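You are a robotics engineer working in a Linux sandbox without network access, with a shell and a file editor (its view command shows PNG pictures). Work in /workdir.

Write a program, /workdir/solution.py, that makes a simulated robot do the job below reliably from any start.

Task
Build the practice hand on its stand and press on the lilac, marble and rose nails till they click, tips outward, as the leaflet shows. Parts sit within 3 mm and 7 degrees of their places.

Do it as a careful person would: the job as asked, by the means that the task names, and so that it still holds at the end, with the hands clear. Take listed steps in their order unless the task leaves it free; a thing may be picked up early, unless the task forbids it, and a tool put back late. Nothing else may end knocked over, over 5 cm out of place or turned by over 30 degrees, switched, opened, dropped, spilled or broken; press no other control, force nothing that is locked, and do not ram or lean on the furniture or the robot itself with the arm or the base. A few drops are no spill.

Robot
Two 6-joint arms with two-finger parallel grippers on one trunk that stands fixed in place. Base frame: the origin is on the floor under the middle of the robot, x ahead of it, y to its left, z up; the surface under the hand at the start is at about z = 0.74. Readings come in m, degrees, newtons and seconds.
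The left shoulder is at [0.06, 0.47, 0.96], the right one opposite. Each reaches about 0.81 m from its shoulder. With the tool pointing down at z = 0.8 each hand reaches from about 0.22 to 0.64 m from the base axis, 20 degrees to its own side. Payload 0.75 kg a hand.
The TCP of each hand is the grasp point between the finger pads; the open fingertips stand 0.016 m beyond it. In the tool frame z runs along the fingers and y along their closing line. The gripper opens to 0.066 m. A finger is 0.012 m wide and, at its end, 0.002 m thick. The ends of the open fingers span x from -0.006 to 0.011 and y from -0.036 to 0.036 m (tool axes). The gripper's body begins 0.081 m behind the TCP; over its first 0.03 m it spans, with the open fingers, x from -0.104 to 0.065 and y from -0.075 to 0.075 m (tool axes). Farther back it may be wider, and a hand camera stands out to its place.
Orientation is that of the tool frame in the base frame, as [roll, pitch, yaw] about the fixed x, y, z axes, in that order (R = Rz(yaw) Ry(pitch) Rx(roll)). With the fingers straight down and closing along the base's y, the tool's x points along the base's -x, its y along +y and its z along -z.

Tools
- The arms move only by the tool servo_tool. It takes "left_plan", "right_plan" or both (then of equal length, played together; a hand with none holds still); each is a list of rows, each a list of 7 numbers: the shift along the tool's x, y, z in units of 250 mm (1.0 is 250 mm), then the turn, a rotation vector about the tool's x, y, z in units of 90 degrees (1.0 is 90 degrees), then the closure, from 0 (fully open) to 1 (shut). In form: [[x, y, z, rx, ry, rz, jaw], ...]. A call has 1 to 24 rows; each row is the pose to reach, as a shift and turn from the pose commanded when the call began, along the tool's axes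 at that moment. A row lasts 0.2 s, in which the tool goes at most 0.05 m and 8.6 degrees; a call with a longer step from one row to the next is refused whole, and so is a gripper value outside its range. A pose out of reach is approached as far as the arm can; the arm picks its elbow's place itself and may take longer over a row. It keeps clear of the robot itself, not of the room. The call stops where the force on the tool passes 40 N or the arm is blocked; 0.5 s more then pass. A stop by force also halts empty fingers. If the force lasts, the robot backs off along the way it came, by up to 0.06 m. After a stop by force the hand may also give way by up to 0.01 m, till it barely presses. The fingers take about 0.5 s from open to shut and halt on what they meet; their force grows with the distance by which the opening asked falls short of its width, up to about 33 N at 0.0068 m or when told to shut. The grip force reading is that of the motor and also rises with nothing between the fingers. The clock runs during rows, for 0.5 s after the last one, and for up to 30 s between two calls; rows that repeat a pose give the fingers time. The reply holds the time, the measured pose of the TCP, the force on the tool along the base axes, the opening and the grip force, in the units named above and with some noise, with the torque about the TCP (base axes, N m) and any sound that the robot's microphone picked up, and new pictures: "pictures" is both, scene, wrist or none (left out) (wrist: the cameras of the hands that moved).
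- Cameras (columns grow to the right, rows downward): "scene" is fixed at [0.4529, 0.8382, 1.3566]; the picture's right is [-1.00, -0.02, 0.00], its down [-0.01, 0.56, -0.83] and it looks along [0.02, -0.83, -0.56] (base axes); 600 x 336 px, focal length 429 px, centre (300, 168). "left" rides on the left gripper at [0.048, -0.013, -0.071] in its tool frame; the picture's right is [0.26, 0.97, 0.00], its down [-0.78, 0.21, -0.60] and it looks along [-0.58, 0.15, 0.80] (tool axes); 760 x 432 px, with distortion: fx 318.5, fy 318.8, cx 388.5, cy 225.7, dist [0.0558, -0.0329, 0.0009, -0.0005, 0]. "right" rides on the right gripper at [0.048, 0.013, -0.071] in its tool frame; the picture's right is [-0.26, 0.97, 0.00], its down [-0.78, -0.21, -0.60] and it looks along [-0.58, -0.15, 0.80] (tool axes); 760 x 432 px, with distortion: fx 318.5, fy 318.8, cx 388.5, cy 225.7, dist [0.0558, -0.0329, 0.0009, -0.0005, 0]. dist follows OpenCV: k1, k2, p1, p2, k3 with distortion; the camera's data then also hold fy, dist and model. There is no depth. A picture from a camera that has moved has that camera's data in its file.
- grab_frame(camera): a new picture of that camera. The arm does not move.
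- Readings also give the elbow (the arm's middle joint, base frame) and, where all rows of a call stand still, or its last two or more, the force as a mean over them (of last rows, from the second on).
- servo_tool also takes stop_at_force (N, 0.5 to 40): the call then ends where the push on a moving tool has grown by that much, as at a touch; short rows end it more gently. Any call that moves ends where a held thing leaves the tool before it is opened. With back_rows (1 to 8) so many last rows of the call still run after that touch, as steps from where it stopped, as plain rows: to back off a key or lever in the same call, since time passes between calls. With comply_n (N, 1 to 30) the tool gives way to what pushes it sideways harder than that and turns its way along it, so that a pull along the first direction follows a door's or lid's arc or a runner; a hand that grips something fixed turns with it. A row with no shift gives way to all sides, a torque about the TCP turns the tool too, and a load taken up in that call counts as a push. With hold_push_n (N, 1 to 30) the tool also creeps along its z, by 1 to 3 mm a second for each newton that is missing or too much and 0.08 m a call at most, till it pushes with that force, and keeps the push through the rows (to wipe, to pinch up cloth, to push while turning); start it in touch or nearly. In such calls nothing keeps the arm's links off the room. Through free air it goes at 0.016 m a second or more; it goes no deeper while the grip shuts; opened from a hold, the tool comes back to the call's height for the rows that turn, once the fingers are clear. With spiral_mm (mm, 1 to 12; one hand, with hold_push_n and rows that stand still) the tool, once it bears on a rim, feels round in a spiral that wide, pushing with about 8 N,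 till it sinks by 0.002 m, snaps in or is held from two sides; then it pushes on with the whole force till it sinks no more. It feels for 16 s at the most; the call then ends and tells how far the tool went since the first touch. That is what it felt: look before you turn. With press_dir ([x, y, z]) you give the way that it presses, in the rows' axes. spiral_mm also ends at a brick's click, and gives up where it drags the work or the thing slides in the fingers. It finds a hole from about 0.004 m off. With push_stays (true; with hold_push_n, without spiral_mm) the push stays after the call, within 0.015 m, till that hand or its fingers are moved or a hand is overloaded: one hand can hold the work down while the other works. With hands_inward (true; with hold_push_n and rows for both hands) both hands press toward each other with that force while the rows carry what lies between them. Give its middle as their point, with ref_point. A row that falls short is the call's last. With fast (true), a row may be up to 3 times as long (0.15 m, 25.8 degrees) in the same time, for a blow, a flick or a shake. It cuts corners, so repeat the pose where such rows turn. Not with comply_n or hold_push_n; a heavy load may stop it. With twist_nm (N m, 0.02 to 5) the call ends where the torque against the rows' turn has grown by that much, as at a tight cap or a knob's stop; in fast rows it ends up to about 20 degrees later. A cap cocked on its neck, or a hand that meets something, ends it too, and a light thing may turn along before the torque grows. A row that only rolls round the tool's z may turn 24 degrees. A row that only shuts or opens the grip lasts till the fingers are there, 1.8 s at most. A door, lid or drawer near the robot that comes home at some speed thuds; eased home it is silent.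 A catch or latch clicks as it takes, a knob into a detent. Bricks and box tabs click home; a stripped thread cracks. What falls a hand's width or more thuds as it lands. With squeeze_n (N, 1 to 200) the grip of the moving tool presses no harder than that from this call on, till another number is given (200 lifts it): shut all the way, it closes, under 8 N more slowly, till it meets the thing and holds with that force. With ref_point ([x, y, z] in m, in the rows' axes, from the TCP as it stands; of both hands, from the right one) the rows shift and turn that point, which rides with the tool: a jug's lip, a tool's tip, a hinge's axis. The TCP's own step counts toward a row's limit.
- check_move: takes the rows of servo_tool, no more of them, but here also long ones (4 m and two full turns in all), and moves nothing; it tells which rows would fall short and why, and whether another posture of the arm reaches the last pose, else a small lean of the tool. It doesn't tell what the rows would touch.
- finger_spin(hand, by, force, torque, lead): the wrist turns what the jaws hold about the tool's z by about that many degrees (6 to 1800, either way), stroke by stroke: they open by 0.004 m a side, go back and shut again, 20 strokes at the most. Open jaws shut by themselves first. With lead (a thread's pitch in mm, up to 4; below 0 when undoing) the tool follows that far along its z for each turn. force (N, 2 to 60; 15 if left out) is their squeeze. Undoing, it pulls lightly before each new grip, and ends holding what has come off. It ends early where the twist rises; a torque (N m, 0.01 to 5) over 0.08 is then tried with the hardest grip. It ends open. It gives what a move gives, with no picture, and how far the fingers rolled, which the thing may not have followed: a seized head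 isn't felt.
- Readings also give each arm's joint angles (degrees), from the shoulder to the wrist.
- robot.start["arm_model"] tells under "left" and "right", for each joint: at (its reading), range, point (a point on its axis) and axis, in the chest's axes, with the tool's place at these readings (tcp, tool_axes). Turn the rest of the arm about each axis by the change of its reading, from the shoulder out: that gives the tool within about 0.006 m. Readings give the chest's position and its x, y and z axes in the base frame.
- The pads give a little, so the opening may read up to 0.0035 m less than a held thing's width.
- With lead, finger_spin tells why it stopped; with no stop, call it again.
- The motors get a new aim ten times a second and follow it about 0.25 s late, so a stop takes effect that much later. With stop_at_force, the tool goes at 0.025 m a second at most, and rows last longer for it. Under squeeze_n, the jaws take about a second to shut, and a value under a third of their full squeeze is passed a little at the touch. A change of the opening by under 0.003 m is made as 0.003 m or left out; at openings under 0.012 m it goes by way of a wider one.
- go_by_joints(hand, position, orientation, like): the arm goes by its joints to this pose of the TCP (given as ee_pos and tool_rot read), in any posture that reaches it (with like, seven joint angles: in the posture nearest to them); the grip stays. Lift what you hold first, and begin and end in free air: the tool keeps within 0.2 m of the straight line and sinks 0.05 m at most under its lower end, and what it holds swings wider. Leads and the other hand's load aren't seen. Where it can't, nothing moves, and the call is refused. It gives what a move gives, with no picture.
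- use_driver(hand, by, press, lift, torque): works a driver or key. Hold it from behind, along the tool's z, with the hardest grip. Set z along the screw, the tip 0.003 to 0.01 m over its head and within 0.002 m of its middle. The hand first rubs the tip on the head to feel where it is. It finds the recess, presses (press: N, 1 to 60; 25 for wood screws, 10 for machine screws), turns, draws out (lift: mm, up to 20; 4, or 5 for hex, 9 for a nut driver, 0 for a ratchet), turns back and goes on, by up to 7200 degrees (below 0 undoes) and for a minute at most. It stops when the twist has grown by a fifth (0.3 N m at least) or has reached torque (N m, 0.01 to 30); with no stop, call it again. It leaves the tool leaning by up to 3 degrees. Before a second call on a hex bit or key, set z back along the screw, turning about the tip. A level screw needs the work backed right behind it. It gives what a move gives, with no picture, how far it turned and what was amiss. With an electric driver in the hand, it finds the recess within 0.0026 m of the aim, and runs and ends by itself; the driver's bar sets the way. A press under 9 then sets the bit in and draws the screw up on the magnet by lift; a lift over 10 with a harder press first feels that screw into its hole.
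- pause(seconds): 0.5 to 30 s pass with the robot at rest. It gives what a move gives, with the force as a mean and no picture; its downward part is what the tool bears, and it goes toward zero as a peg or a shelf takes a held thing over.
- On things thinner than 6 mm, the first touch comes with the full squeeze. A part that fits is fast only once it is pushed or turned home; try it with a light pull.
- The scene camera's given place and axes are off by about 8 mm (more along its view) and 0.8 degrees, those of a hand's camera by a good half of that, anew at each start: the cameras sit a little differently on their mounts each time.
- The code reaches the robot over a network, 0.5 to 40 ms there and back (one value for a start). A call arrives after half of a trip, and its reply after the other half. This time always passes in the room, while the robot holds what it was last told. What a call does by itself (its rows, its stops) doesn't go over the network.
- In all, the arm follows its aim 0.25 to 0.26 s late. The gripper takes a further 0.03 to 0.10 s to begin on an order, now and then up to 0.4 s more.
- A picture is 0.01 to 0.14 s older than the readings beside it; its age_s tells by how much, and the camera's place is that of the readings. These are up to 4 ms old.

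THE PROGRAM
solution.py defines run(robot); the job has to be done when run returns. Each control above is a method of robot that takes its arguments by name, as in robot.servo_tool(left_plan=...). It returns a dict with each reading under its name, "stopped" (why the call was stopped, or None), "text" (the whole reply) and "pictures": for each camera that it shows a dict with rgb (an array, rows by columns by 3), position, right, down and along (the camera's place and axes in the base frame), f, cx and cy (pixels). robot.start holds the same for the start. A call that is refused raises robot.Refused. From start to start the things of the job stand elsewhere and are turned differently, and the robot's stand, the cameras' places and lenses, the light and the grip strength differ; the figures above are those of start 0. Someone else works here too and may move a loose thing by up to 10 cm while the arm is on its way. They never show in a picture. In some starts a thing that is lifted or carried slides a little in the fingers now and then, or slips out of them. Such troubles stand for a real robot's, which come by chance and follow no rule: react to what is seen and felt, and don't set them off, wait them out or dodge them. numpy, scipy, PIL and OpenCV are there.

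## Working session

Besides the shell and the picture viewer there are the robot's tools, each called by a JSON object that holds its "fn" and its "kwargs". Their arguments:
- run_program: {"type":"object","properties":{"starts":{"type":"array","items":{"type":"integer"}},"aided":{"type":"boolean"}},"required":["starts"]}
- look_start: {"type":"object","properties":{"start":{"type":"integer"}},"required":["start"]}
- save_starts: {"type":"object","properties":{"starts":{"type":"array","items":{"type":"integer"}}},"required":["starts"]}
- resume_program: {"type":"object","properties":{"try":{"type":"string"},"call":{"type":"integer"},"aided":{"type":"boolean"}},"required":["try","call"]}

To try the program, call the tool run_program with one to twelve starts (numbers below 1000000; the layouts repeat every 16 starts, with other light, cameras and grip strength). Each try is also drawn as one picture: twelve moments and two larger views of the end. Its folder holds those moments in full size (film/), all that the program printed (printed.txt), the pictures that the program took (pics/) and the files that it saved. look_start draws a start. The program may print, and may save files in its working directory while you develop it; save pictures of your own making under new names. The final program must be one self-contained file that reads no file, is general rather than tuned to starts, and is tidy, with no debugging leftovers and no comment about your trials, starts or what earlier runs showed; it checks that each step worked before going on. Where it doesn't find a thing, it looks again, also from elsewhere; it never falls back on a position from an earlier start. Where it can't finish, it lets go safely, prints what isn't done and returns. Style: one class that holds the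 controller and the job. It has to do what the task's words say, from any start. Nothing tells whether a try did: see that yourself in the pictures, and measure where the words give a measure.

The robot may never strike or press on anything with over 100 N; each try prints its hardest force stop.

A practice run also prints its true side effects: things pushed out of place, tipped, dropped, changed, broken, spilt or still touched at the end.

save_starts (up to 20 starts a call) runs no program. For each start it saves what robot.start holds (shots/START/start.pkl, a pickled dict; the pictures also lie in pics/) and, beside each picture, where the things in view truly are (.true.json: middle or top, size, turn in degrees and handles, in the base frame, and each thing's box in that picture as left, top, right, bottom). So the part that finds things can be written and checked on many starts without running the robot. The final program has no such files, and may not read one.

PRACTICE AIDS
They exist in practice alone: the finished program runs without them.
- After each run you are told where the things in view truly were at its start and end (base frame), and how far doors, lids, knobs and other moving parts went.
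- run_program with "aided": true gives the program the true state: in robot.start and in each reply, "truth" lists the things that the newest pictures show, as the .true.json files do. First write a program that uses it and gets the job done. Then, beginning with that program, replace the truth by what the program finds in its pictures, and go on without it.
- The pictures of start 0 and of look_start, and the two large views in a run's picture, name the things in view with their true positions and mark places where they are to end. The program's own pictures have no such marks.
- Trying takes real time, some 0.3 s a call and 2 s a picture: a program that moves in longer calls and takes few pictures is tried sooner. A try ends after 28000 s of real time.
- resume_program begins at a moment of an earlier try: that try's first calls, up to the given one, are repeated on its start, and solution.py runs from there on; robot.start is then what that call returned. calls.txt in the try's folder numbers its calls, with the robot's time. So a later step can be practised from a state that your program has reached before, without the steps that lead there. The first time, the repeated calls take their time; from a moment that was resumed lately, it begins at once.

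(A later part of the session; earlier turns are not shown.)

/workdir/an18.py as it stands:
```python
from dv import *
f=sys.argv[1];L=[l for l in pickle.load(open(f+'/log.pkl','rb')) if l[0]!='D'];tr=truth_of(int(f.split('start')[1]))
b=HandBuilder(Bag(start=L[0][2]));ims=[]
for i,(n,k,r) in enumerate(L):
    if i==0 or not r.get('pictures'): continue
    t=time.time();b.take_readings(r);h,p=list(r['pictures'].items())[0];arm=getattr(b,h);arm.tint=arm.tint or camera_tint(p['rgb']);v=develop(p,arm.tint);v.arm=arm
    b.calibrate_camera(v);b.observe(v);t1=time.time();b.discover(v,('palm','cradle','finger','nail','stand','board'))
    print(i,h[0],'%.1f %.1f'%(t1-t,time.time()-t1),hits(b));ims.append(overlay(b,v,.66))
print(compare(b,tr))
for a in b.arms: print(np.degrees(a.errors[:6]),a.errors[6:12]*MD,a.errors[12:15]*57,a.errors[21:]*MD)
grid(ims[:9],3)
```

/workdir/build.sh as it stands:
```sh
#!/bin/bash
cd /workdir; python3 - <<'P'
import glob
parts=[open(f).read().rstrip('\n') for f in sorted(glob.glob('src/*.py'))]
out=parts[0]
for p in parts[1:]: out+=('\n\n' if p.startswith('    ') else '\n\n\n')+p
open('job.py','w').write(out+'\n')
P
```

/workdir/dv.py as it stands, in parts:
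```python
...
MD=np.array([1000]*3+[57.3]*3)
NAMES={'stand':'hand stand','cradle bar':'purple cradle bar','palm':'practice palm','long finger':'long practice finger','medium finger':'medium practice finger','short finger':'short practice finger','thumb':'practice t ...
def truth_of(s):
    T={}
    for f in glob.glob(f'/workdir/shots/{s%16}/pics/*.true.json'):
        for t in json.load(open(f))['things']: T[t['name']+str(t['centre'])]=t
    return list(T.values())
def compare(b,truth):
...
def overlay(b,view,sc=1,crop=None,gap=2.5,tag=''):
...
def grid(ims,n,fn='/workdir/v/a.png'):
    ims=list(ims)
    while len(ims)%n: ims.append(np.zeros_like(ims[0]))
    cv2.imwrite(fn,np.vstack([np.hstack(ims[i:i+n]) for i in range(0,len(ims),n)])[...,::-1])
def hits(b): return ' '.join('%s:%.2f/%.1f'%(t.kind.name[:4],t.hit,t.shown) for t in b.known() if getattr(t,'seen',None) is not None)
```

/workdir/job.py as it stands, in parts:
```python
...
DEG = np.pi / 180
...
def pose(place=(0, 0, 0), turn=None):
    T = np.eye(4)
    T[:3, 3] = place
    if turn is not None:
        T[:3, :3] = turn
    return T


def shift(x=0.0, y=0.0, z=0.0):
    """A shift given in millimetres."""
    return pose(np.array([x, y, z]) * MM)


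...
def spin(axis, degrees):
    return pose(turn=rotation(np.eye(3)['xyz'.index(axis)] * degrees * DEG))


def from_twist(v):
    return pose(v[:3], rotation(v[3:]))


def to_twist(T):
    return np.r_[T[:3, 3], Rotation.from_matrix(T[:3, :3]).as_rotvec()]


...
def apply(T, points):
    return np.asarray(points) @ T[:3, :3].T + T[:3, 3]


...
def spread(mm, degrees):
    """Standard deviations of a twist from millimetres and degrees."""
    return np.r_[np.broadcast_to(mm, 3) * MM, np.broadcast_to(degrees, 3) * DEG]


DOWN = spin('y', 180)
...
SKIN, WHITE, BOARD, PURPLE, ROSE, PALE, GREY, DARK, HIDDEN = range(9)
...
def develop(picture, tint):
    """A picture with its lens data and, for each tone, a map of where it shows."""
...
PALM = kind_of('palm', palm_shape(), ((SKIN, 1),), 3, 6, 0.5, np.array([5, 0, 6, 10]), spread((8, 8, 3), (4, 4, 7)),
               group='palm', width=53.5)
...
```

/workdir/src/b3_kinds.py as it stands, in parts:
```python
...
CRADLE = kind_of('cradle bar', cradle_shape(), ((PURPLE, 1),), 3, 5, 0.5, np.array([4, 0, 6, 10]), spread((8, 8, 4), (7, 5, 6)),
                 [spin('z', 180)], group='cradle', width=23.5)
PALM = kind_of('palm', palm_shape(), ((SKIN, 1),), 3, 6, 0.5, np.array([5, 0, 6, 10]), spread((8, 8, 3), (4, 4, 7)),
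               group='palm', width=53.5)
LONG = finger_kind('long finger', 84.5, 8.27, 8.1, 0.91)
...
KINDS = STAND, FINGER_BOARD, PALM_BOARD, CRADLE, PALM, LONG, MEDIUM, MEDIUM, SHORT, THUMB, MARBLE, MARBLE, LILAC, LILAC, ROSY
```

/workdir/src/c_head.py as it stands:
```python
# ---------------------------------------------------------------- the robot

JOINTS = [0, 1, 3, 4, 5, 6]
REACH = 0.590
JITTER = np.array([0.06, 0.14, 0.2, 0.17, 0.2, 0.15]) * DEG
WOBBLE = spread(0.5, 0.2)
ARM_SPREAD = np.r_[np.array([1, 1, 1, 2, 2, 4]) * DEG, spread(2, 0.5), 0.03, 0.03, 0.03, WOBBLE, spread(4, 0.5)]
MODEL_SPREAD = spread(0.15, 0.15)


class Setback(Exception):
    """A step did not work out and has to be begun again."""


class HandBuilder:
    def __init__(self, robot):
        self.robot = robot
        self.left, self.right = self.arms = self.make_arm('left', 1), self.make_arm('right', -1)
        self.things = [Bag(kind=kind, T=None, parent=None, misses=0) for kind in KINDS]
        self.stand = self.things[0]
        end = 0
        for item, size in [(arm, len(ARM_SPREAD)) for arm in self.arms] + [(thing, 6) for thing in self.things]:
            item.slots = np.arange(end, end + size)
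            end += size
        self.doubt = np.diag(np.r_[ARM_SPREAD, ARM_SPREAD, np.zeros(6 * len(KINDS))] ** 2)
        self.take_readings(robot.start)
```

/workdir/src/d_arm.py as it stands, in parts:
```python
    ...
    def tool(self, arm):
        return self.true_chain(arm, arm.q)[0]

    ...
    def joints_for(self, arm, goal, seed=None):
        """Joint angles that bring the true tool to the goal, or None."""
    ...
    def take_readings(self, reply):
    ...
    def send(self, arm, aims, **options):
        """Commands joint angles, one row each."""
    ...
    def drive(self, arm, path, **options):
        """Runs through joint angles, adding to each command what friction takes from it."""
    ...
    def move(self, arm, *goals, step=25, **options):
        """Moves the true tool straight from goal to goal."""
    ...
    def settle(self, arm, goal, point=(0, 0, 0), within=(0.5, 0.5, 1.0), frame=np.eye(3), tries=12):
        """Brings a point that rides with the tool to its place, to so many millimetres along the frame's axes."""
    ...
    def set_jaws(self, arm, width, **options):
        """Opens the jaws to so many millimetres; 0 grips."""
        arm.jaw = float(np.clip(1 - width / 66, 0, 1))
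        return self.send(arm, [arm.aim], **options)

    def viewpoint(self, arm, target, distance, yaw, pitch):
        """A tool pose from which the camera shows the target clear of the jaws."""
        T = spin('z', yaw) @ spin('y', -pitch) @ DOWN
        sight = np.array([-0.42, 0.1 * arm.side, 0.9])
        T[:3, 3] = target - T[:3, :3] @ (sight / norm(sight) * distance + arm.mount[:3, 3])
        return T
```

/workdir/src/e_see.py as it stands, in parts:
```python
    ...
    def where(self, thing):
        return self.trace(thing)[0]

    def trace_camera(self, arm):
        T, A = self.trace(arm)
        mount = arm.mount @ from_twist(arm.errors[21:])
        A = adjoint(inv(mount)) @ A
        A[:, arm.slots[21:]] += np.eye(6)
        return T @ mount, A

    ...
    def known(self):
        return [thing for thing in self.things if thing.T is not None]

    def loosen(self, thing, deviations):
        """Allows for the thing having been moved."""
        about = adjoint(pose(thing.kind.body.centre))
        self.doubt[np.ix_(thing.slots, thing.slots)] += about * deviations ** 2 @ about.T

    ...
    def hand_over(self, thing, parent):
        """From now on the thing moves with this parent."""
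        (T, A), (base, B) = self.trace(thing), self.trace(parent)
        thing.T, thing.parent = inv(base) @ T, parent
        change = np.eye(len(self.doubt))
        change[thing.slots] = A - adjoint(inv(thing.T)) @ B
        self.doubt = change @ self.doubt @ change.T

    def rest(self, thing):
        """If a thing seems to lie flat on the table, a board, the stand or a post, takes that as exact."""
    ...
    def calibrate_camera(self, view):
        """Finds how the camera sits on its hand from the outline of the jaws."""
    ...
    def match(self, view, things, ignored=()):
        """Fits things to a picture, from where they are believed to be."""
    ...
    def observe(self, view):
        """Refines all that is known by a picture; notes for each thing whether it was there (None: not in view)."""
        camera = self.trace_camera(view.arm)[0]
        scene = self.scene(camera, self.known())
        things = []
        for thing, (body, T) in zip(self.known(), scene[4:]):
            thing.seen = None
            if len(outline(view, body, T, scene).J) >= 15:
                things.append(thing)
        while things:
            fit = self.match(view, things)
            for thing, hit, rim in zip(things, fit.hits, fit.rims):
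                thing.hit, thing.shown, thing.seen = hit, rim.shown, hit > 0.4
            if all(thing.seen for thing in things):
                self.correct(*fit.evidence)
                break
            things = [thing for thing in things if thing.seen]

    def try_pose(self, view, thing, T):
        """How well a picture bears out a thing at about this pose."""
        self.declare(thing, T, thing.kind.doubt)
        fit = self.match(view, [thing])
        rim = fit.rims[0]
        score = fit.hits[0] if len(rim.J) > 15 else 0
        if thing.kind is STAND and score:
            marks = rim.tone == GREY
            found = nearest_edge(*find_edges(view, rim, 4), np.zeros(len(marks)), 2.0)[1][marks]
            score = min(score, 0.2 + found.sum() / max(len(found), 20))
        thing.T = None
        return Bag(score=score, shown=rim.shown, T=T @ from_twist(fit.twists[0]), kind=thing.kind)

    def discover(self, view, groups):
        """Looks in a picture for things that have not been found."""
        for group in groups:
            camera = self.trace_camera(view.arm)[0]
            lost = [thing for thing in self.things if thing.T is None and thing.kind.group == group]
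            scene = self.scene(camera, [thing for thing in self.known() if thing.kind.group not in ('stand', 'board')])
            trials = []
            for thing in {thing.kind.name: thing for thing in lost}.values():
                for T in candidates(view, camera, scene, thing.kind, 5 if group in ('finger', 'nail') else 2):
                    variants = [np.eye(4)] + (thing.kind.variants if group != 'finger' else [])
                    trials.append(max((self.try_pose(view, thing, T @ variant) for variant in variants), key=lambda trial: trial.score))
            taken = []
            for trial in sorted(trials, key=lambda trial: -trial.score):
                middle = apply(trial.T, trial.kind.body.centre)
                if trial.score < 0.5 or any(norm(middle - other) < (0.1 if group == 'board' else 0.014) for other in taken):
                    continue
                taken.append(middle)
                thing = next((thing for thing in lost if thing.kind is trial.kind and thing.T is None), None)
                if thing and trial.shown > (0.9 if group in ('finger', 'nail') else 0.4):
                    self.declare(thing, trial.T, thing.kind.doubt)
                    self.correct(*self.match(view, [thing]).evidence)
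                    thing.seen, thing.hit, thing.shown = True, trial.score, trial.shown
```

View /workdir/v/a.png

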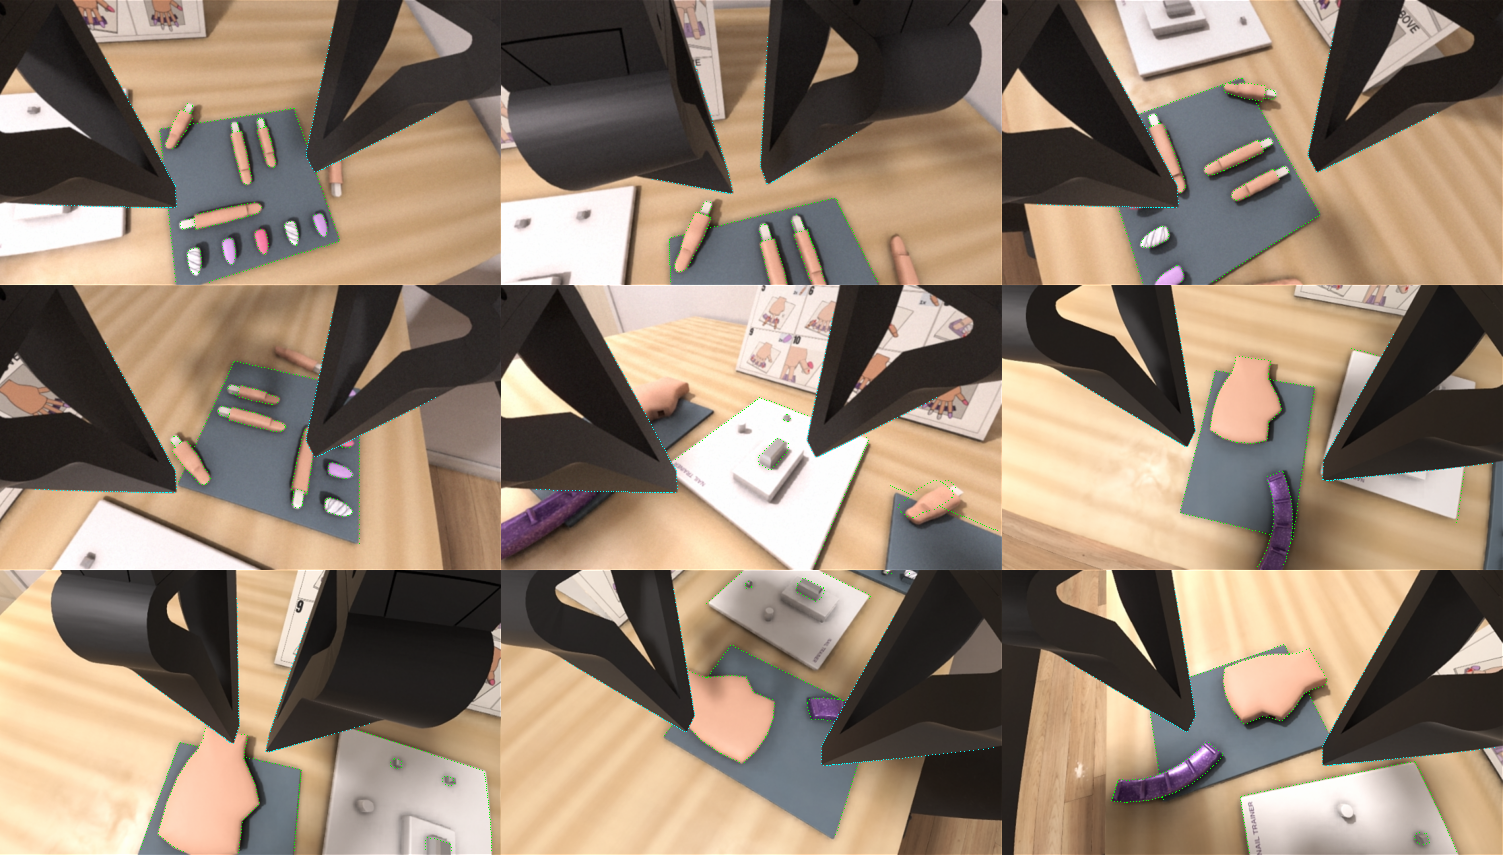

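```bash
cd /workdir; python3 - <<'E'
s=open('src/e_see.py').read()
s=s.replace("""        return Bag(score=score, shown=rim.shown, T=T @ from_twist(fit.twists[0]), kind=thing.kind)""",
"""        middle = apply(inv(self.trace_camera(view.arm)[0]) @ T @ from_twist(fit.twists[0]), thing.kind.body.centre)
        return Bag(score=score, shown=rim.shown, T=T, kind=thing.kind, middle=middle)""")
s=s.replace("""                middle = apply(trial.T, trial.kind.body.centre)
                if trial.score < 0.5 or any(norm(middle - other) < (0.1 if group == 'board' else 0.014) for other in taken):
                    continue
                taken.append(middle)
""","""                apart = [norm(np.cross(trial.middle, other)) / norm(other) for other in taken]
                if trial.score < 0.5 or min(apart, default=1) < (0.1 if group == 'board' else 0.014):
                    continue
                taken.append(trial.middle)
""")
open('src/e_see.py','w').write(s)
s=open('src/c_head.py').read()
s=s.replace("np.array([1, 1, 1, 2, 2, 4])","np.array([2, 1.5, 1.5, 3, 3, 3])").replace("spread(4, 0.5)]","spread(5, 0.5)]")
open('src/c_head.py','w').write(s)
s=open('an18.py').read()
s=s.replace("('palm','cradle','finger','nail','stand','board')","('stand','board','palm','cradle','finger','nail')")
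open('an18.py','w').write(s)
E
./build.sh; python3 an18.py runs/009_start28;  python3 an18.py runs/009_start18; python3 an18.py runs/005_start15 | tail -22
```

```text
2 r 0.2 5.3 fing:0.70/0.8 long:0.84/1.0 medi:0.85/1.1 shor:0.85/1.1 thum:0.78/1.1 marb:0.88/1.0 marb:0.87/1.0 lila:0.88/1.0 lila:0.86/1.0 rose:0.87/1.0
9 r 0.2 0.8 fing:0.68/0.3 medi:0.85/0.6 shor:0.81/0.9 thum:0.83/1.1
23 r 0.2 0.9 stan:0.69/0.7 fing:0.75/0.7 long:0.82/0.7 medi:0.85/1.0 shor:0.84/1.1 thum:0.71/1.1 marb:0.87/1.0 lila:0.87/0.6
34 r 0.2 0.7 stan:0.59/0.3 fing:0.73/0.7 long:0.82/0.9 medi:0.85/1.1 shor:0.81/1.1 thum:0.86/1.0 marb:0.87/1.0 lila:0.85/1.0
38 r 0.2 1.2 stan:0.77/1.2 fing:0.63/0.1 thum:0.81/1.1
43 l 0.2 1.2 stan:0.79/0.3 palm:0.60/1.0 crad:0.82/0.8 palm:0.86/1.0
50 l 0.2 0.1 stan:0.78/0.6 palm:0.66/0.4 palm:0.87/0.8
64 l 0.2 0.2 stan:0.83/1.0 palm:0.69/0.6 crad:0.78/0.3 palm:0.87/0.7
68 l 0.1 0.1 stan:0.83/0.5 palm:0.58/0.6 crad:0.73/1.0 palm:0.78/1.0
81 l 0.1 0.2 stan:0.73/1.4 fing:0.64/0.3 palm:0.82/0.2 palm:0.73/0.5 thum:0.68/1.1
stand -3,2,-0|1|t0/0  finger -2,1,-6|0|t0/0  palm b -6,2,0|1|t0/0  cradle -6,-1,-1|0|t1/0  palm -6,3,-1|1|t1/0  long f -2,1,-0|0|t4/0  medium -2,1,0|0|t1/0  medium finger LOST  short  -2,1,1|0|t1/0  thumb -2,2,1|1|t0/0  marble -3,1,3|-0|t1/0  marble -2,1,-1|-1|t2/0  lilac  -2,0,-0|0|t0/0  lilac  -2,1,3|0|t0/0  rose n -3,1,0|0|t0/0
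[-2.5 -0.4 -0.   5.5  3.2 -1.2] [ 0.8  1.1  0.5  0.3 -0.2  0. ] [0.2 0.4 0.5] [ 4.7  1.4 -6.  -0.3 -0.2 -0. ]
[ 1.8  0.3 -0.6 -4.2 -0.1  0.3] [ 1.1  0.6 -0.3 -0.1 -0.1  0. ] [-0.2 -0.9 -0.7] [ 0.3  6.2 -3.1 -0.2  0.1 -0.1]
2 r 0.2 4.1 fing:0.68/0.8 medi:0.87/1.0 medi:0.85/1.1 shor:0.65/1.0 marb:0.89/1.0 marb:0.87/1.0 lila:0.89/1.0 rose:0.87/1.0
9 r 0.2 1.9 fing:0.73/0.4 medi:0.85/1.0 medi:0.86/1.0 shor:0.57/0.6 thum:0.85/1.1
23 r 0.3 1.6 fing:0.80/0.7 long:0.66/1.1 medi:0.85/1.1 medi:0.80/1.1 thum:0.78/1.1 marb:0.83/0.9 marb:0.80/0.9 lila:0.87/1.0 rose:0.78/0.8
26 r 0.2 1.0 fing:0.77/0.8 long:0.71/0.6 medi:0.82/1.0 medi:0.86/0.8 thum:0.85/0.3 marb:0.88/1.0 marb:0.87/1.0 lila:0.88/1.0 lila:0.88/1.0 rose:0.88/1.0
40 r 0.2 0.9 stan:0.79/1.5 fing:0.79/0.3 palm:0.76/0.6 long:0.75/1.0 medi:0.84/0.3 medi:0.82/1.1 shor:0.51/0.6 thum:0.79/1.1 marb:0.88/0.6
42 l 0.3 0.7 stan:0.88/0.3 palm:0.73/0.8 crad:0.77/1.0 palm:0.23/1.0 long:0.65/0.3
53 l 0.3 0.0 stan:0.74/0.5 palm:0.82/0.5 palm:0.16/0.8 long:0.49/0.2
57 l 0.3 0.0 stan:0.76/1.2 palm:0.70/0.6 crad:0.71/0.7 palm:0.05/0.7 long:0.50/0.3
69 l 0.2 0.0 stan:0.69/0.6 palm:0.81/1.0 crad:0.46/0.5 palm:0.13/0.8
82 l 0.3 0.0 stan:0.76/1.1 fing:0.66/0.5 palm:0.47/0.1 palm:0.20/0.5 long:0.58/1.0 medi:0.68/0.5 medi:0.79/0.8 shor:0.55/1.1 thum:0.81/1.1
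stand -5,-2,-0|0|t0/0  finger -6,-2,-6|-0|t0/0  palm b -4,-2,0|0|t0/0  cradle -4,-1,-1|-1|t7/8  palm 15,-8,1|83|t11/0  long f -5,-2,2|-55|t1/90  medium -7,-3,0|-0|t2/0  medium -7,-3,1|-0|t2/0  short  -9,-3,2|-4|t2/0  thumb -6,-2,0|-0|t1/0  marble -7,-2,1|-1|t2/0  marble -6,-1,1|-2|t2/0  lilac  -7,-2,1|-1|t2/0  lilac  -6,-1,2|-1|t1/0  rose n -7,-2,1|-0|t1/0
[ 0.2 -0.4  0.9  0.9 -0.3  1.7] [ 0.8  0.2 -0.4  0.1  0.  -0. ] [ 0.7 -0.6 -0.7] [-0.6  0.1  4.9  0.5 -0.   0. ]
[-0.1  0.3 -0.5 -1.2  2.7  0.5] [-0.1  0.8 -0.   0.2  0.1  0. ] [ 0.1  0.2 -0.1] [ 5.  -1.2 -2.  -0.1  0.   0.2]
50 l 0.3 1.0 stan:0.85/0.5 palm:0.65/0.7 crad:0.75/1.0 palm:0.04/0.4
52 l 0.3 1.1 palm:0.67/0.6 crad:0.68/1.0 palm:0.04/0.4
54 l 0.3 1.7 stan:0.86/0.1 palm:0.63/0.4 crad:0.81/0.8 palm:0.21/0.8
56 l 0.3 1.4 stan:0.72/1.2 palm:0.52/0.2 crad:0.74/1.0 palm:0.27/0.3 long:0.50/0.8 medi:0.18/0.7
58 l 0.3 1.0 palm:0.56/0.4 crad:0.74/1.0 palm:0.18/0.4
62 r 0.3 1.7 long:0.81/0.4 medi:0.84/1.0 shor:0.70/1.1 thum:0.84/1.1
64 r 0.3 0.5 stan:0.79/0.3 long:0.83/0.7 medi:0.83/1.0 shor:0.66/0.7 thum:0.81/1.1 marb:0.85/0.7
66 r 0.3 0.4 stan:0.67/1.3 palm:0.50/0.3 crad:0.76/1.0 palm:0.42/1.0 long:0.68/1.1 medi:0.82/0.9 shor:0.62/0.4 thum:0.69/1.1
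68 r 0.3 0.3 stan:0.74/0.1 long:0.84/0.9 medi:0.80/1.0 thum:0.81/1.1 marb:0.72/1.0 lila:0.81/0.9 lila:0.83/0.7
70 r 0.3 0.6 long:0.80/0.5 medi:0.83/1.1 shor:0.71/1.1 thum:0.84/0.9 marb:0.82/1.0 lila:0.83/1.0 lila:0.82/1.0
72 r 0.2 0.5 stan:0.83/0.1 long:0.83/0.9 medi:0.86/1.0 shor:0.77/0.6 thum:0.85/1.1 marb:0.80/0.8
74 r 0.3 0.4 medi:0.82/0.4 thum:0.81/0.3 marb:0.84/0.8 marb:0.63/0.6 lila:0.73/0.3 lila:0.74/0.3
76 r 0.3 0.7 fing:0.53/0.4 long:0.54/0.1 medi:0.82/1.1 medi:0.78/1.0 thum:0.83/1.1 marb:0.83/0.8 marb:0.60/0.5
78 r 0.3 0.0 fing:0.68/0.3 long:0.79/0.9 medi:0.81/0.2 medi:0.77/0.6 thum:0.81/1.1 marb:0.81/1.0 marb:0.76/1.0 lila:0.80/0.4 lila:0.80/0.4
80 r 0.4 0.0 stan:0.74/1.0 fing:0.86/0.2 palm:0.38/0.3 crad:0.77/0.8 palm:0.23/0.7 long:0.58/0.3 medi:0.81/0.3 marb:0.66/1.0 marb:0.72/1.0
82 r 0.4 0.0 fing:0.63/0.4 long:0.72/0.1 medi:0.78/1.1 marb:0.00/1.0 lila:0.86/1.0 lila:0.85/1.0
84 r 0.3 0.0 fing:0.61/0.2 medi:0.73/1.0 medi:0.59/1.1 shor:0.74/1.1 thum:0.78/1.0 marb:0.00/0.7 marb:0.70/0.2
86 r 0.3 0.0 fing:0.65/0.2 long:0.84/0.5 medi:0.77/0.2 thum:0.80/0.4 marb:0.00/1.0 marb:0.72/0.8
88 r 0.3 0.0 fing:0.68/0.7 long:0.83/0.9 medi:0.85/1.1 medi:0.85/1.0 shor:0.54/1.1 thum:0.83/1.1 marb:0.00/1.0 lila:0.84/1.0 lila:0.84/1.0
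stand 4,-1,0|-0|t0/0  finger 4,-2,-6|-0|t0/0  palm b 4,-0,-0|-1|t0/0  cradle 3,0,-0|-1|t1/0  palm 5,-0,2|-134|t10/0  long f 3,-2,1|0|t2/0  medium 3,-2,1|-0|t1/0  medium 3,-3,1|-0|t1/0  short  3,-3,2|-0|t5/0  thumb 4,-2,1|-0|t1/0  marble 3,-2,1|-0|t3/0  marble 3,-2,1|-0|t2/0  lilac  3,-2,2|-1|t3/0  lilac  3,-2,1|-1|t3/0  rose n 353,347,3|30|t3/0
[ 0.2 -0.1  0.4 -0.8 -1.4 -3.1] [ 0.6 -0.  -1.   0.1  0.   0.1] [-0.1  1.3 -0. ] [ 1.  -2.3 -7.7  0.3 -0.   0. ]
[-0.8  0.6 -0.9  0.4  1.3  0.6] [ 0.4  0.1 -0.1 -0.   0.1  0. ] [ 0.5  0.7 -0.6] [ 2.2  4.   3.4 -0.5 -0.3  0.3]
```

```bash
cd /workdir; python3 - <<'E'
s=open('src/b3_kinds.py').read()
s=s.replace("""spread((8, 8, 3), (4, 4, 7)),
               group='palm'""","""spread((8, 8, 3), (3, 3, 9)),
               [spin('z', a) for a in range(30, 360, 30)], group='palm'""")
s=s.replace("((SKIN, 1),), 3, 6, 0.5","((SKIN, 1),), 3, 10, 0.5")
open('src/b3_kinds.py','w').write(s)
s=open('src/e_see.py').read()
s=s.replace("""            things = [thing for thing in things if thing.seen]
""","""            things = [thing for thing in things if thing.seen]
        for thing in self.known():
            if thing.seen is False and thing.shown > 0.6 and thing.parent is None and thing is not self.stand:
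                thing.last, thing.T = self.where(thing), None
""")
s=s.replace("""    def try_pose(""","""    def look(self, arm):
        view = self.snap(arm)
        self.observe(view)
        self.discover(view, ('stand', 'board', 'palm', 'cradle', 'finger', 'nail'))
        return view

    def try_pose(""")
open('src/e_see.py','w').write(s)
E
./build.sh
cat >> dv.py <<'E'
class Tap:
    """Counts calls, keeps pictures."""
    def __init__(s,robot,n=0): s.r=robot;s.start=robot.start;s.Refused=robot.Refused;s.n=n
    def __getattr__(s,name):
        f=getattr(s.r,name)
        def g(**k):
            s.n+=1;r=f(**k);extra=[l for l in r['text'].split('\n') if not re.match(r'(t:|left|right|chest|truth|picture)',l)]
            if extra: print('   [%d]'%s.n,' | '.join(extra)[:200])
            return r
        return g
def dump(b): 
    d={k:v for k,v in b.__dict__.items() if k not in('robot','reply') and not callable(v)}
    kinds=[t.kind for t in b.things]
    for t in b.things: t.kind=None
    s=pickle.dumps(d)
    for t,k in zip(b.things,kinds): t.kind=k
    return s
def undump(s,robot=None):
    b=HandBuilder.__new__(HandBuilder);b.__dict__.update(pickle.loads(s));b.robot=robot
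    for t,k in zip(b.things,KINDS): t.kind=k
    return b
def save(b,name): pickle.dump((b.robot.n,dump(b)),open(name+'.ck','wb'));print('checkpoint',name,b.robot.n)
def load(robot,path):
    n,s=pickle.load(open('/workdir/runs/'+path+'.ck','rb'));b=undump(s,Tap(robot,n));b.reply=robot.start;return watch(b)
def watch(b):
    """Saves each picture with the state before it, for replay."""
    snap=b.snap
    def snap2(arm):
        v=snap(arm);v.n=b.robot.n;pickle.dump((dump(b),arm.name,b.reply['pictures'][arm.name],b.reply.get('truth')),open('s%04d.pkl'%v.n,'wb'));return v
    b.snap=snap2;return b
def replay(path):
    s,h,p,tr=pickle.load(open(path,'rb'));b=undump(s);arm=getattr(b,h);v=develop(p,arm.tint);v.arm=arm;v.truth=tr;return b,v
def tw(T): return to_twist(T)*MD
def sd(b,A): return np.sqrt(np.diag(A@b.doubt@A.T))*MD
def get(b,kind,k=0): return [t for t in b.things if t.kind is kind][k]
E
cat > show.py <<'E'
from dv import *
# show.py run scale cols crop|- n...   overlays after observing
run=glob.glob('/workdir/runs/'+sys.argv[1]+'*')[0];sc=float(sys.argv[2]);crop=None if sys.argv[4]=='-' else tuple(map(int,sys.argv[4].split(',')));ims=[]
F=sorted(glob.glob(run+'/s*.pkl'));num=lambda f:int(f[-8:-4]);raw='raw' in sys.argv;sel=[]
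for a in sys.argv[5:]:
    if a=='raw': continue
    x,_,y=a.partition('-');sel+=[f for f in F if int(x)<=num(f)<=int(y or x)]
for f in sel:
    b,v=replay(f)
    if raw:
        for t in b.things: t.T=None
    else: b.observe(v);print(num(f),hits(b))
    ims.append(overlay(b,v,sc,crop,tag=str(num(f))))
grid(ims,int(sys.argv[3]))
E
cat > xp.py <<'E'
"""Experiment helpers"""
from dv import *
TIP=shift(3,0,16)
def grasp(x,y,z,yaw,pitch=0): return shift(x,y,z+5*abs(np.sin(pitch*DEG)))@spin('z',yaw)@spin('y',-pitch)@DOWN@inv(TIP)
def up(T,mm): return shift(z=mm)@T
def park(b,a): b.move(a,up(b.tool(a),max(0,(0.9-b.tool(a)[2,3])*1e3)),pose((0.33,0.34*a.side,0.98))@DOWN)
def survey(b):
    park(b,b.left)
    for arm in (b.right,b.left):
        s=arm.side;y=0.22 if s>0 else -0.2
        for k,(x,yy,d,yaw,pitch) in enumerate(((0.44,y,.30,0,-20),(0.54,y,.28,0,-10),(0.45,y+.06*s,.26,-75*s,-15),(0.47,y-.05*s,.26,60*s,-10),(0.48,0.04,.26,-45*s,5 if s>0 else 15))):
            b.set_jaws(arm,20 if k==1 else 66)
            b.move(arm,b.viewpoint(arm,(x,yy,0.745),d,yaw,pitch));v=b.snap(arm);b.calibrate_camera(v);b.observe(v);b.discover(v,('stand','board','palm','cradle','finger','nail'))
        park(b,arm)
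    for t in b.known():
        if t.kind.group not in('stand','board'): b.rest(t)
def pick(b,arm,t,G,**k):
    b.set_jaws(arm,66)
    b.move(arm,up(b.where(t)@G,90));b.look(arm);b.rest(t)
    b.move(arm,up(b.where(t)@G,35));b.look(arm);b.rest(t);print('pre',hits(b))
    b.set_jaws(arm,min(66,t.kind.width+12))
    T=b.where(t)@G;b.settle(arm,up(T,20),within=(1,1,2));b.move(arm,up(T,2),step=5);b.settle(arm,T,within=(.7,.7,.8))
    print('at grasp',tw(inv(b.where(t)@G)@b.tool(arm)));b.set_jaws(arm,0,**k);r=robot_pause(b);print('width',arm.width,r[arm.name+'_finger_force'])
    b.hand_over(t,arm);b.loosen(t,spread(1.5,3));T0=t.T.copy();b.move(arm,up(b.tool(arm),30),step=8);b.look(arm);print('in hand',hits(b),tw(inv(T0)@t.T),'vs plan',tw(G@t.T),'sd',np.sqrt(np.diag(b.doubt)[t.slots])*MD)
def robot_pause(b,s=.5):
    r=b.robot.pause(seconds=s);b.take_readings(r);return r
def state(b,arm,t,goal,tag=''):
    r=b.reply;print(tag,b.robot.n,tw(inv(b.where(b.stand)@goal)@b.where(t)),'F',np.array(r[arm.name+'_ft_force']),'w',arm.width)
def truth(b,t):
    tr=b.robot.grab_frame(camera='left').get('truth',[])
    S=[x for x in tr if x['name']=='hand stand']
    for x in tr:
        if S and x['name']==NAMES.get(t.kind.name,t.kind.name):
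            print('   truth',S[0]['centre'],S[0]['yaw'],x['name'],apply(inv(pose(S[0]['centre'][:2]+[.74])@spin('z',S[0]['yaw'])),x['centre'])*1e3,x['yaw']-S[0]['yaw'],x['tilt'])
E
cat > solution.py <<'E'
import sys; sys.path.insert(0,'/workdir')
from xp import *
def run(robot):
    b=watch(HandBuilder(Tap(robot)));survey(b);print(compare(b,truth_of(15)));save(b,'survey')
    a=b.left;t=get(b,CRADLE);G=grasp(0,-6,5,0)
    if b.joints_for(a,b.where(t)@G) is None: print('no')
    pick(b,a,t,G);save(b,'held')
    goal=shift(-10,-64,10-.9)
    at=lambda h:up(b.where(b.stand)@goal@inv(t.T),h)
    b.move(a,up(b.tool(a),20),at(50));b.look(a);state(b,a,t,goal)
    b.move(a,at(15));b.look(a);b.settle(a,at(11),within=(.5,.5,1));state(b,a,t,goal);b.look(a);print(hits(b));save(b,'over')
E
```

```text
(no output)
```

{"fn": "run_program", "kwargs": {"starts": [15], "aided": true}}

```text
start 15: the program ran to its end; ended at 121 s after 61 calls; force stops 0; side effects: hand rest is still touched; picture: runs/012_start15/film.png
truly, at the start (base frame, m): hand stand middle [0.479, 0.081, 0.759], turned -93.0 degrees; purple cradle bar middle [0.37, 0.303, 0.756], turned -90.0 degrees; practice palm middle [0.482, 0.302, 0.758], turned -90.0 degrees; long practice finger middle [0.482, -0.09, 0.754], turned -90.0 degrees; practice thumb middle [0.496, -0.13, 0.755], turned -90.0 degrees; medium practice finger middle [0.487, -0.17, 0.754], turned -90.0 degrees; short practice finger middle [0.588, -0.223, 0.748], turned -57.0 degrees; medium practice finger middle [0.487, -0.25, 0.754], turned -90.0 degrees; marble nail middle [0.372, -0.09, 0.76], turned -90.0 degrees; lilac nail middle [0.372, -0.13, 0.76], turned -90.0 degrees; rose nail middle [0.372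, -0.17, 0.76], turned -90.0 degrees; marble nail middle [0.372, -0.21, 0.76], turned -90.0 degrees; lilac nail middle [0.372, -0.25, 0.76], turned -90.0 degrees; finger board middle [0.445, -0.17, 0.749], turned -90.0 degrees; palm board middle [0.448, 0.303, 0.743], turned -90.0 degrees; leaflet middle [0.752, 0.121, 0.873], turned -82.0 degrees
truly, at the end (base frame, m): hand stand middle [0.479, 0.081, 0.759], turned -93.0 degrees; purple cradle bar middle [0.418, 0.093, 0.772], turned -92.0 degrees; practice palm middle [0.482, 0.302, 0.758], turned -90.0 degrees; long practice finger middle [0.482, -0.09, 0.754], turned -90.0 degrees; practice thumb middle [0.496, -0.13, 0.755], turned -90.0 degrees; medium practice finger middle [0.487, -0.17, 0.754], turned -90.0 degrees; short practice finger middle [0.588, -0.223, 0.748], turned -57.0 degrees; medium practice finger middle [0.487, -0.25, 0.754], turned -90.0 degrees; marble nail middle [0.372, -0.09, 0.76], turned -90.0 degrees; lilac nail middle [0.372, -0.13, 0.76], turned -90.0 degrees; rose nail middle [0.372, -0.17, 0.76], turned -90.0 degrees; marble nail middle [0.372, -0.21, 0.76], turned -90.0 degrees; lilac nail middle [0.372, -0.25, 0.76], turned -90.0 degrees; palm board middle [0.448, 0.303, 0.743], turned -90.0 degrees; finger board middle [0.445, -0.17, 0.749], turned -90.0 degrees; leaflet middle [0.752, 0.121, 0.873], turned -82.0 degrees
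stand 2,-2,-0|-1|t0/0  finger -0,-3,-6|-1|t0/0  palm b 4,-2,-0|-1|t0/0  cradle 3,0,-1|-1|t5/0  palm 5,-1,-1|-1|t1/0  long f 0,-3,0|-1|t0/0  medium -1,-3,0|-1|t0/0  medium -1,-4,0|-1|t0/0  short  -0,-5,-0|-0|t0/0  thumb -0,-3,0|-1|t1/0  marble -2,-2,2|-2|t0/0  marble -1,-2,1|-2|t0/0  lilac  -2,-2,1|-2|t0/0  lilac  -1,-2,1|-1|t0/0  rose n -1,-2,1|-1|t0/0
checkpoint survey 34
pre stan:0.84/0.3 palm:0.46/0.3 crad:0.59/0.8 palm:0.82/0.4
at grasp [-0.5  0.1 -0.6 -0.  -0.   0. ]
width 0.0231 33.2
in hand stan:0.82/0.2 palm:0.58/0.1 crad:0.70/0.6 palm:0.80/0.4 [-0.3 -0.6 -0.9 -0.8  0.7 -0.6] vs plan [-0.5 -0.9 -1.5 -1.   0.6 -0.7] sd [0.2 0.2 0.3 0.8 0.3 0.3]
checkpoint held 55
 57 [ 1.4 -1.2 49.   0.1 -0.2 -0.2] F [ 1.1  0.6 -0.8] w 0.0231
 60 [ 0.2  0.  11.6  0.2 -0.5 -0.2] F [-2.   1.6 -1.6] w 0.0231
stan:0.67/0.3 crad:0.81/0.7 long:0.63/0.4
checkpoint over 61
```

```bash
cd /workdir; python3 show.py 012 1 2 - 39 55 57 61
```

```text
39 stan:0.84/0.3 palm:0.46/0.3 crad:0.59/0.8 palm:0.82/0.4
55 stan:0.82/0.2 palm:0.58/0.1 crad:0.70/0.6 palm:0.80/0.4
57 stan:0.76/0.5 crad:0.80/0.7 long:0.83/0.5 medi:0.66/0.6 thum:0.54/0.3
61 stan:0.67/0.3 crad:0.81/0.7 long:0.63/0.4
```

View /workdir/v/a.png

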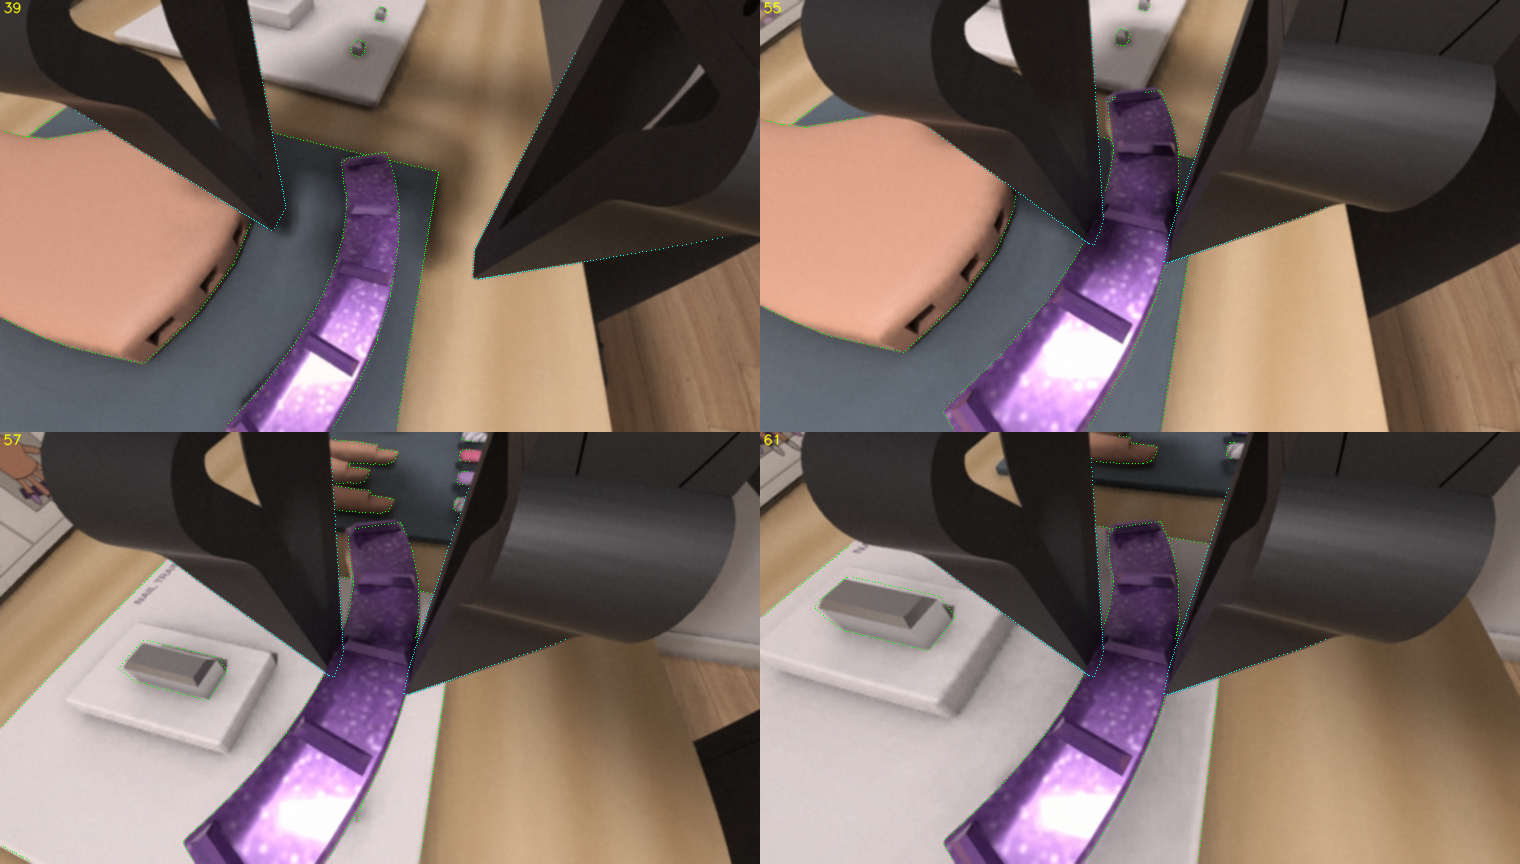

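```bash
cd /workdir; cat > solution.py <<'E'
import sys; sys.path.insert(0,'/workdir')
from xp import *
def run(robot):
    b=load(robot,'012_start15/over');a=b.left;t=get(b,CRADLE)
    goal=shift(-10,-67.5,10-.9)
    at=lambda h:up(b.where(b.stand)@goal@inv(t.T),h)
    b.settle(a,at(11),within=(.5,.5,1));state(b,a,t,goal)
    for h in (8,6,4,2,0,-2):
        b.drive(a,[b.joints_for(a,at(h),a.q)]);state(b,a,t,goal,h)
    for f in (8,15,22,30):
        b.send(a,[a.aim]*8,hold_push_n=f);state(b,a,t,goal,f'push{f}');truth(b,t)
        if 'click' in b.reply['text']: break
    print(b.reply['text'][-600:])
    b.look(a);save(b,'pressed')
E
```

```text
(no output)
```

{"fn": "resume_program", "kwargs": {"try": "012_start15", "call": 61, "aided": true}}

```text
start 15: the program ran to its end; ended at 147 s after 20 calls; force stops 1, the hardest at 40 N; side effects: hand rest is still touched; picture: runs/013_start15/film.png
truly, at the start (base frame, m): hand stand middle [0.479, 0.081, 0.759], turned -93.0 degrees; purple cradle bar middle [0.37, 0.303, 0.756], turned -90.0 degrees; practice palm middle [0.482, 0.302, 0.758], turned -90.0 degrees; long practice finger middle [0.482, -0.09, 0.754], turned -90.0 degrees; practice thumb middle [0.496, -0.13, 0.755], turned -90.0 degrees; medium practice finger middle [0.487, -0.17, 0.754], turned -90.0 degrees; short practice finger middle [0.588, -0.223, 0.748], turned -57.0 degrees; medium practice finger middle [0.487, -0.25, 0.754], turned -90.0 degrees; marble nail middle [0.372, -0.09, 0.76], turned -90.0 degrees; lilac nail middle [0.372, -0.13, 0.76], turned -90.0 degrees; rose nail middle [0.372, -0.17, 0.76], turned -90.0 degrees; marble nail middle [0.372, -0.21, 0.76], turned -90.0 degrees; lilac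 nail middle [0.372, -0.25, 0.76], turned -90.0 degrees; finger board middle [0.445, -0.17, 0.749], turned -90.0 degrees; palm board middle [0.448, 0.303, 0.743], turned -90.0 degrees; leaflet middle [0.752, 0.121, 0.873], turned -82.0 degrees
truly, at the end (base frame, m): hand stand middle [0.48, 0.081, 0.759], turned -93.0 degrees; purple cradle bar middle [0.415, 0.093, 0.766], turned -93.0 degrees; practice palm middle [0.482, 0.302, 0.758], turned -90.0 degrees; long practice finger middle [0.482, -0.09, 0.754], turned -90.0 degrees; practice thumb middle [0.496, -0.13, 0.755], turned -90.0 degrees; medium practice finger middle [0.487, -0.17, 0.754], turned -90.0 degrees; short practice finger middle [0.588, -0.223, 0.748], turned -57.0 degrees; medium practice finger middle [0.487, -0.25, 0.754], turned -90.0 degrees; marble nail middle [0.372, -0.09, 0.76], turned -90.0 degrees; lilac nail middle [0.372, -0.13, 0.76], turned -90.0 degrees; rose nail middle [0.372, -0.17, 0.76], turned -90.0 degrees; marble nail middle [0.372, -0.21, 0.76], turned -90.0 degrees; lilac nail middle [0.372, -0.25, 0.76], turned -90.0 degrees; palm board middle [0.448, 0.303, 0.743], turned -90.0 degrees; finger board middle [0.445, -0.17, 0.749], turned -90.0 degrees; leaflet middle [0.752, 0.121, 0.873], turned -82.0 degrees
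 66 [-0.   0.2 11.4  0.  -0.1  0. ] F [-4.1  4.  -0.6] w 0.0231
8 67 [-1.2 -1.1  7.1 -0.3  0.3  0. ] F [-5.9  5.6 -1.7] w 0.0231
6 68 [-1.  -0.8  7.1 -0.2  0.3 -0.3] F [-1.1  2.5  4.4] w 0.0231
4 69 [-0.7 -0.1  6.5 -0.1  0.1 -0.3] F [-4.7  5.9  9.7] w 0.0231
2 70 [-0.4  0.4  6.5  0.1 -0.  -0.2] F [-9.9 10.8 14.5] w 0.0231
0 71 [ 0.4  1.1  6.3  0.2 -0.2  0.2] F [-12.   15.6  21.3] w 0.0231
   [72] stops so far: 1, the hardest at 40 N | stopped in row 4 (left hand): the force on the tool passed its limit at 40 N (the readings are from after the stop); the commanded pose is now the measured one
-2 72 [ 0.3  1.   6.3  0.3 -0.1  0.2] F [-2.4  2.5  2.9] w 0.0231
   [73] stops so far: 1, the hardest at 40 N
push8 73 [ 0.4  1.1  6.2  0.4 -0.1  0.2] F [-4.9  5.8 12.4] w 0.0231
   [74] taken
   truth [0.48, 0.081, 0.759] -93.0 purple cradle bar [ -8.6 -65.5  26. ] 0.0 1
   [75] stops so far: 1, the hardest at 40 N
push15 75 [ 0.4  1.1  6.1  0.4 -0.1  0.2] F [-7.   9.1 18.4] w 0.0231
   [76] taken
   truth [0.48, 0.081, 0.759] -93.0 purple cradle bar [ -8.6 -65.5  26. ] 0.0 1
   [77] stops so far: 1, the hardest at 40 N
push22 77 [ 0.3  1.1  6.1  0.5 -0.1  0.2] F [-10.2  11.9  24.4] w 0.0231
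   [78] taken
   truth [0.48, 0.081, 0.759] -93.0 purple cradle bar [ -8.6 -65.5  26. ] 0.0 1
   [79] stops so far: 1, the hardest at 40 N
push30 79 [ 0.5  1.5  5.9  0.6 -0.2  0.2] F [-13.8  16.7  32.6] w 0.0231
   [80] taken
   truth [0.48, 0.081, 0.759] -93.0 purple cradle bar [ -8.6 -65.5  26. ] 0.0 1
, -41.5]
left_elbow: [0.234, 0.282, 1.1269]
right_ee_pos: [0.3335, -0.3373, 0.9765]
right_tool_rot: [-180.0, 1.5, -178.4]
right_ft_force: [1.4, -0.2, 0.3]
right_mean force: [0.34, 0.12, -0.05]
right_torque: [-0.01, 0.04, -0.01]
right_gripper_width: 0.0656
right_finger_force: 0.1
right_joint angles: [26.3, -8.8, 0.0, 116.1, -0.7, 71.4, 24.9]
right_elbow: [0.072, -0.464, 1.2659]
left joints allow a turn about the tool's z of: [130.0, -210.0]
chest position: [-0.0006, 0.0001, 0.9601]
chest axes: [[1.0, 0.0, 0.0008], [0.0, 1.0, -0.0003], [-0.0008, 0.0003, 1.0]]
stops so far: 1, the hardest at 40 N
   [81] stops so far: 1, the hardest at 40 N
checkpoint pressed 81
```

```bash
cd /workdir; sed -i "s/r'(t:|left|right|chest|truth|picture)'/r'(t:|left|right|chest|truth|picture|stops so|taken)'/" dv.py; cat >> xp.py <<'E'
def underside(b,t):
    a=b.left;r=b.right
    T=pose((0.42,0.08,0.95))@spin('z',-90)@spin('y',-65)@DOWN
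    b.move(a,up(b.tool(a),60),T);c=apply(b.where(t),t.kind.body.centre)
    for yaw,pitch in ((90,70),(70,75),(110,65)):
        b.move(r,b.viewpoint(r,c,.17,yaw,pitch));b.snap(r)
    b.move(r,pose((0.33,-0.34,0.98))@DOWN)
E
cat > solution.py <<'E'
import sys; sys.path.insert(0,'/workdir')
from xp import *
def run(robot):
    b=load(robot,'012_start15/held');a=b.left;t=get(b,CRADLE);T0=up(b.tool(a),-29)
    underside(b,t)
    b.move(a,up(T0,60),up(T0,10));b.settle(a,T0,within=(2,2,1));b.set_jaws(a,45);b.hand_over(t,None);b.loosen(t,spread(2,3));b.move(a,up(T0,80))
    t=get(b,PALM);pick(b,a,t,grasp(.5,52,7,90));save(b,'palm');underside(b,t)
E
```

```text
(no output)
```

{"fn": "resume_program", "kwargs": {"try": "012_start15", "call": 55}}

```text
start 15: the program ran to its end; ended at 202 s after 42 calls; force stops 0; side effects: hand palm is still touched; picture: runs/014_start15/film.png
truly, at the start (base frame, m): hand stand middle [0.479, 0.081, 0.759], turned -93.0 degrees; purple cradle bar middle [0.37, 0.303, 0.756], turned -90.0 degrees; practice palm middle [0.482, 0.302, 0.758], turned -90.0 degrees; long practice finger middle [0.482, -0.09, 0.754], turned -90.0 degrees; practice thumb middle [0.496, -0.13, 0.755], turned -90.0 degrees; medium practice finger middle [0.487, -0.17, 0.754], turned -90.0 degrees; short practice finger middle [0.588, -0.223, 0.748], turned -57.0 degrees; medium practice finger middle [0.487, -0.25, 0.754], turned -90.0 degrees; marble nail middle [0.372, -0.09, 0.76], turned -90.0 degrees; lilac nail middle [0.372, -0.13, 0.76], turned -90.0 degrees; rose nail middle [0.372, -0.17, 0.76], turned -90.0 degrees; marble nail middle [0.372, -0.21, 0.76], turned -90.0 degrees; lilac nail middle [0.372, -0.25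, 0.76], turned -90.0 degrees; finger board middle [0.445, -0.17, 0.749], turned -90.0 degrees; palm board middle [0.448, 0.303, 0.743], turned -90.0 degrees; leaflet middle [0.752, 0.121, 0.873], turned -82.0 degrees
truly, at the end (base frame, m): hand stand middle [0.479, 0.081, 0.759], turned -93.0 degrees; purple cradle bar middle [0.369, 0.304, 0.756], turned -90.0 degrees; practice palm middle [0.415, 0.098, 0.895], turned -179.0 degrees; long practice finger middle [0.482, -0.09, 0.754], turned -90.0 degrees; practice thumb middle [0.496, -0.13, 0.755], turned -90.0 degrees; medium practice finger middle [0.487, -0.17, 0.754], turned -90.0 degrees; short practice finger middle [0.588, -0.223, 0.748], turned -57.0 degrees; medium practice finger middle [0.487, -0.25, 0.754], turned -90.0 degrees; marble nail middle [0.372, -0.09, 0.76], turned -90.0 degrees; lilac nail middle [0.372, -0.13, 0.76], turned -90.0 degrees; rose nail middle [0.372, -0.17, 0.76], turned -90.0 degrees; marble nail middle [0.372, -0.21, 0.76], turned -90.0 degrees; lilac nail middle [0.372, -0.25, 0.76], turned -90.0 degrees; palm board middle [0.448, 0.303, 0.743], turned -90.0 degrees; finger board middle [0.445, -0.17, 0.749], turned -90.0 degrees; leaflet middle [0.752, 0.121, 0.873], turned -82.0 degrees
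pre stan:0.78/0.0 palm:0.60/0.2 palm:0.86/0.3
at grasp [ 0.2 -0.4 -0.7 -0.2  0.   0.3]
width 0.0537 33.0
in hand palm:0.44/0.2 palm:0.87/0.2 [-0.4  0.2  0.3  0.6 -0.  -0.1] vs plan [ 0.2  0.  -0.2  0.5 -0.3  0.1] sd [0.2 0.3 0.3 0.3 0.7 0.3]
checkpoint palm 87
```

```bash
cd /workdir; python3 show.py 014 .66 3 - 58-63 88-99
```

```text
59 crad:0.81/0.8 palm:0.80/0.2
61 crad:0.66/0.9
63 palm:0.43/0.4 crad:0.56/0.8 palm:0.76/0.5
92 palm:0.87/0.6 palm:0.82/0.9
94 palm:0.85/0.9
96 palm:0.80/0.5 crad:0.60/0.2 palm:0.85/0.8
```

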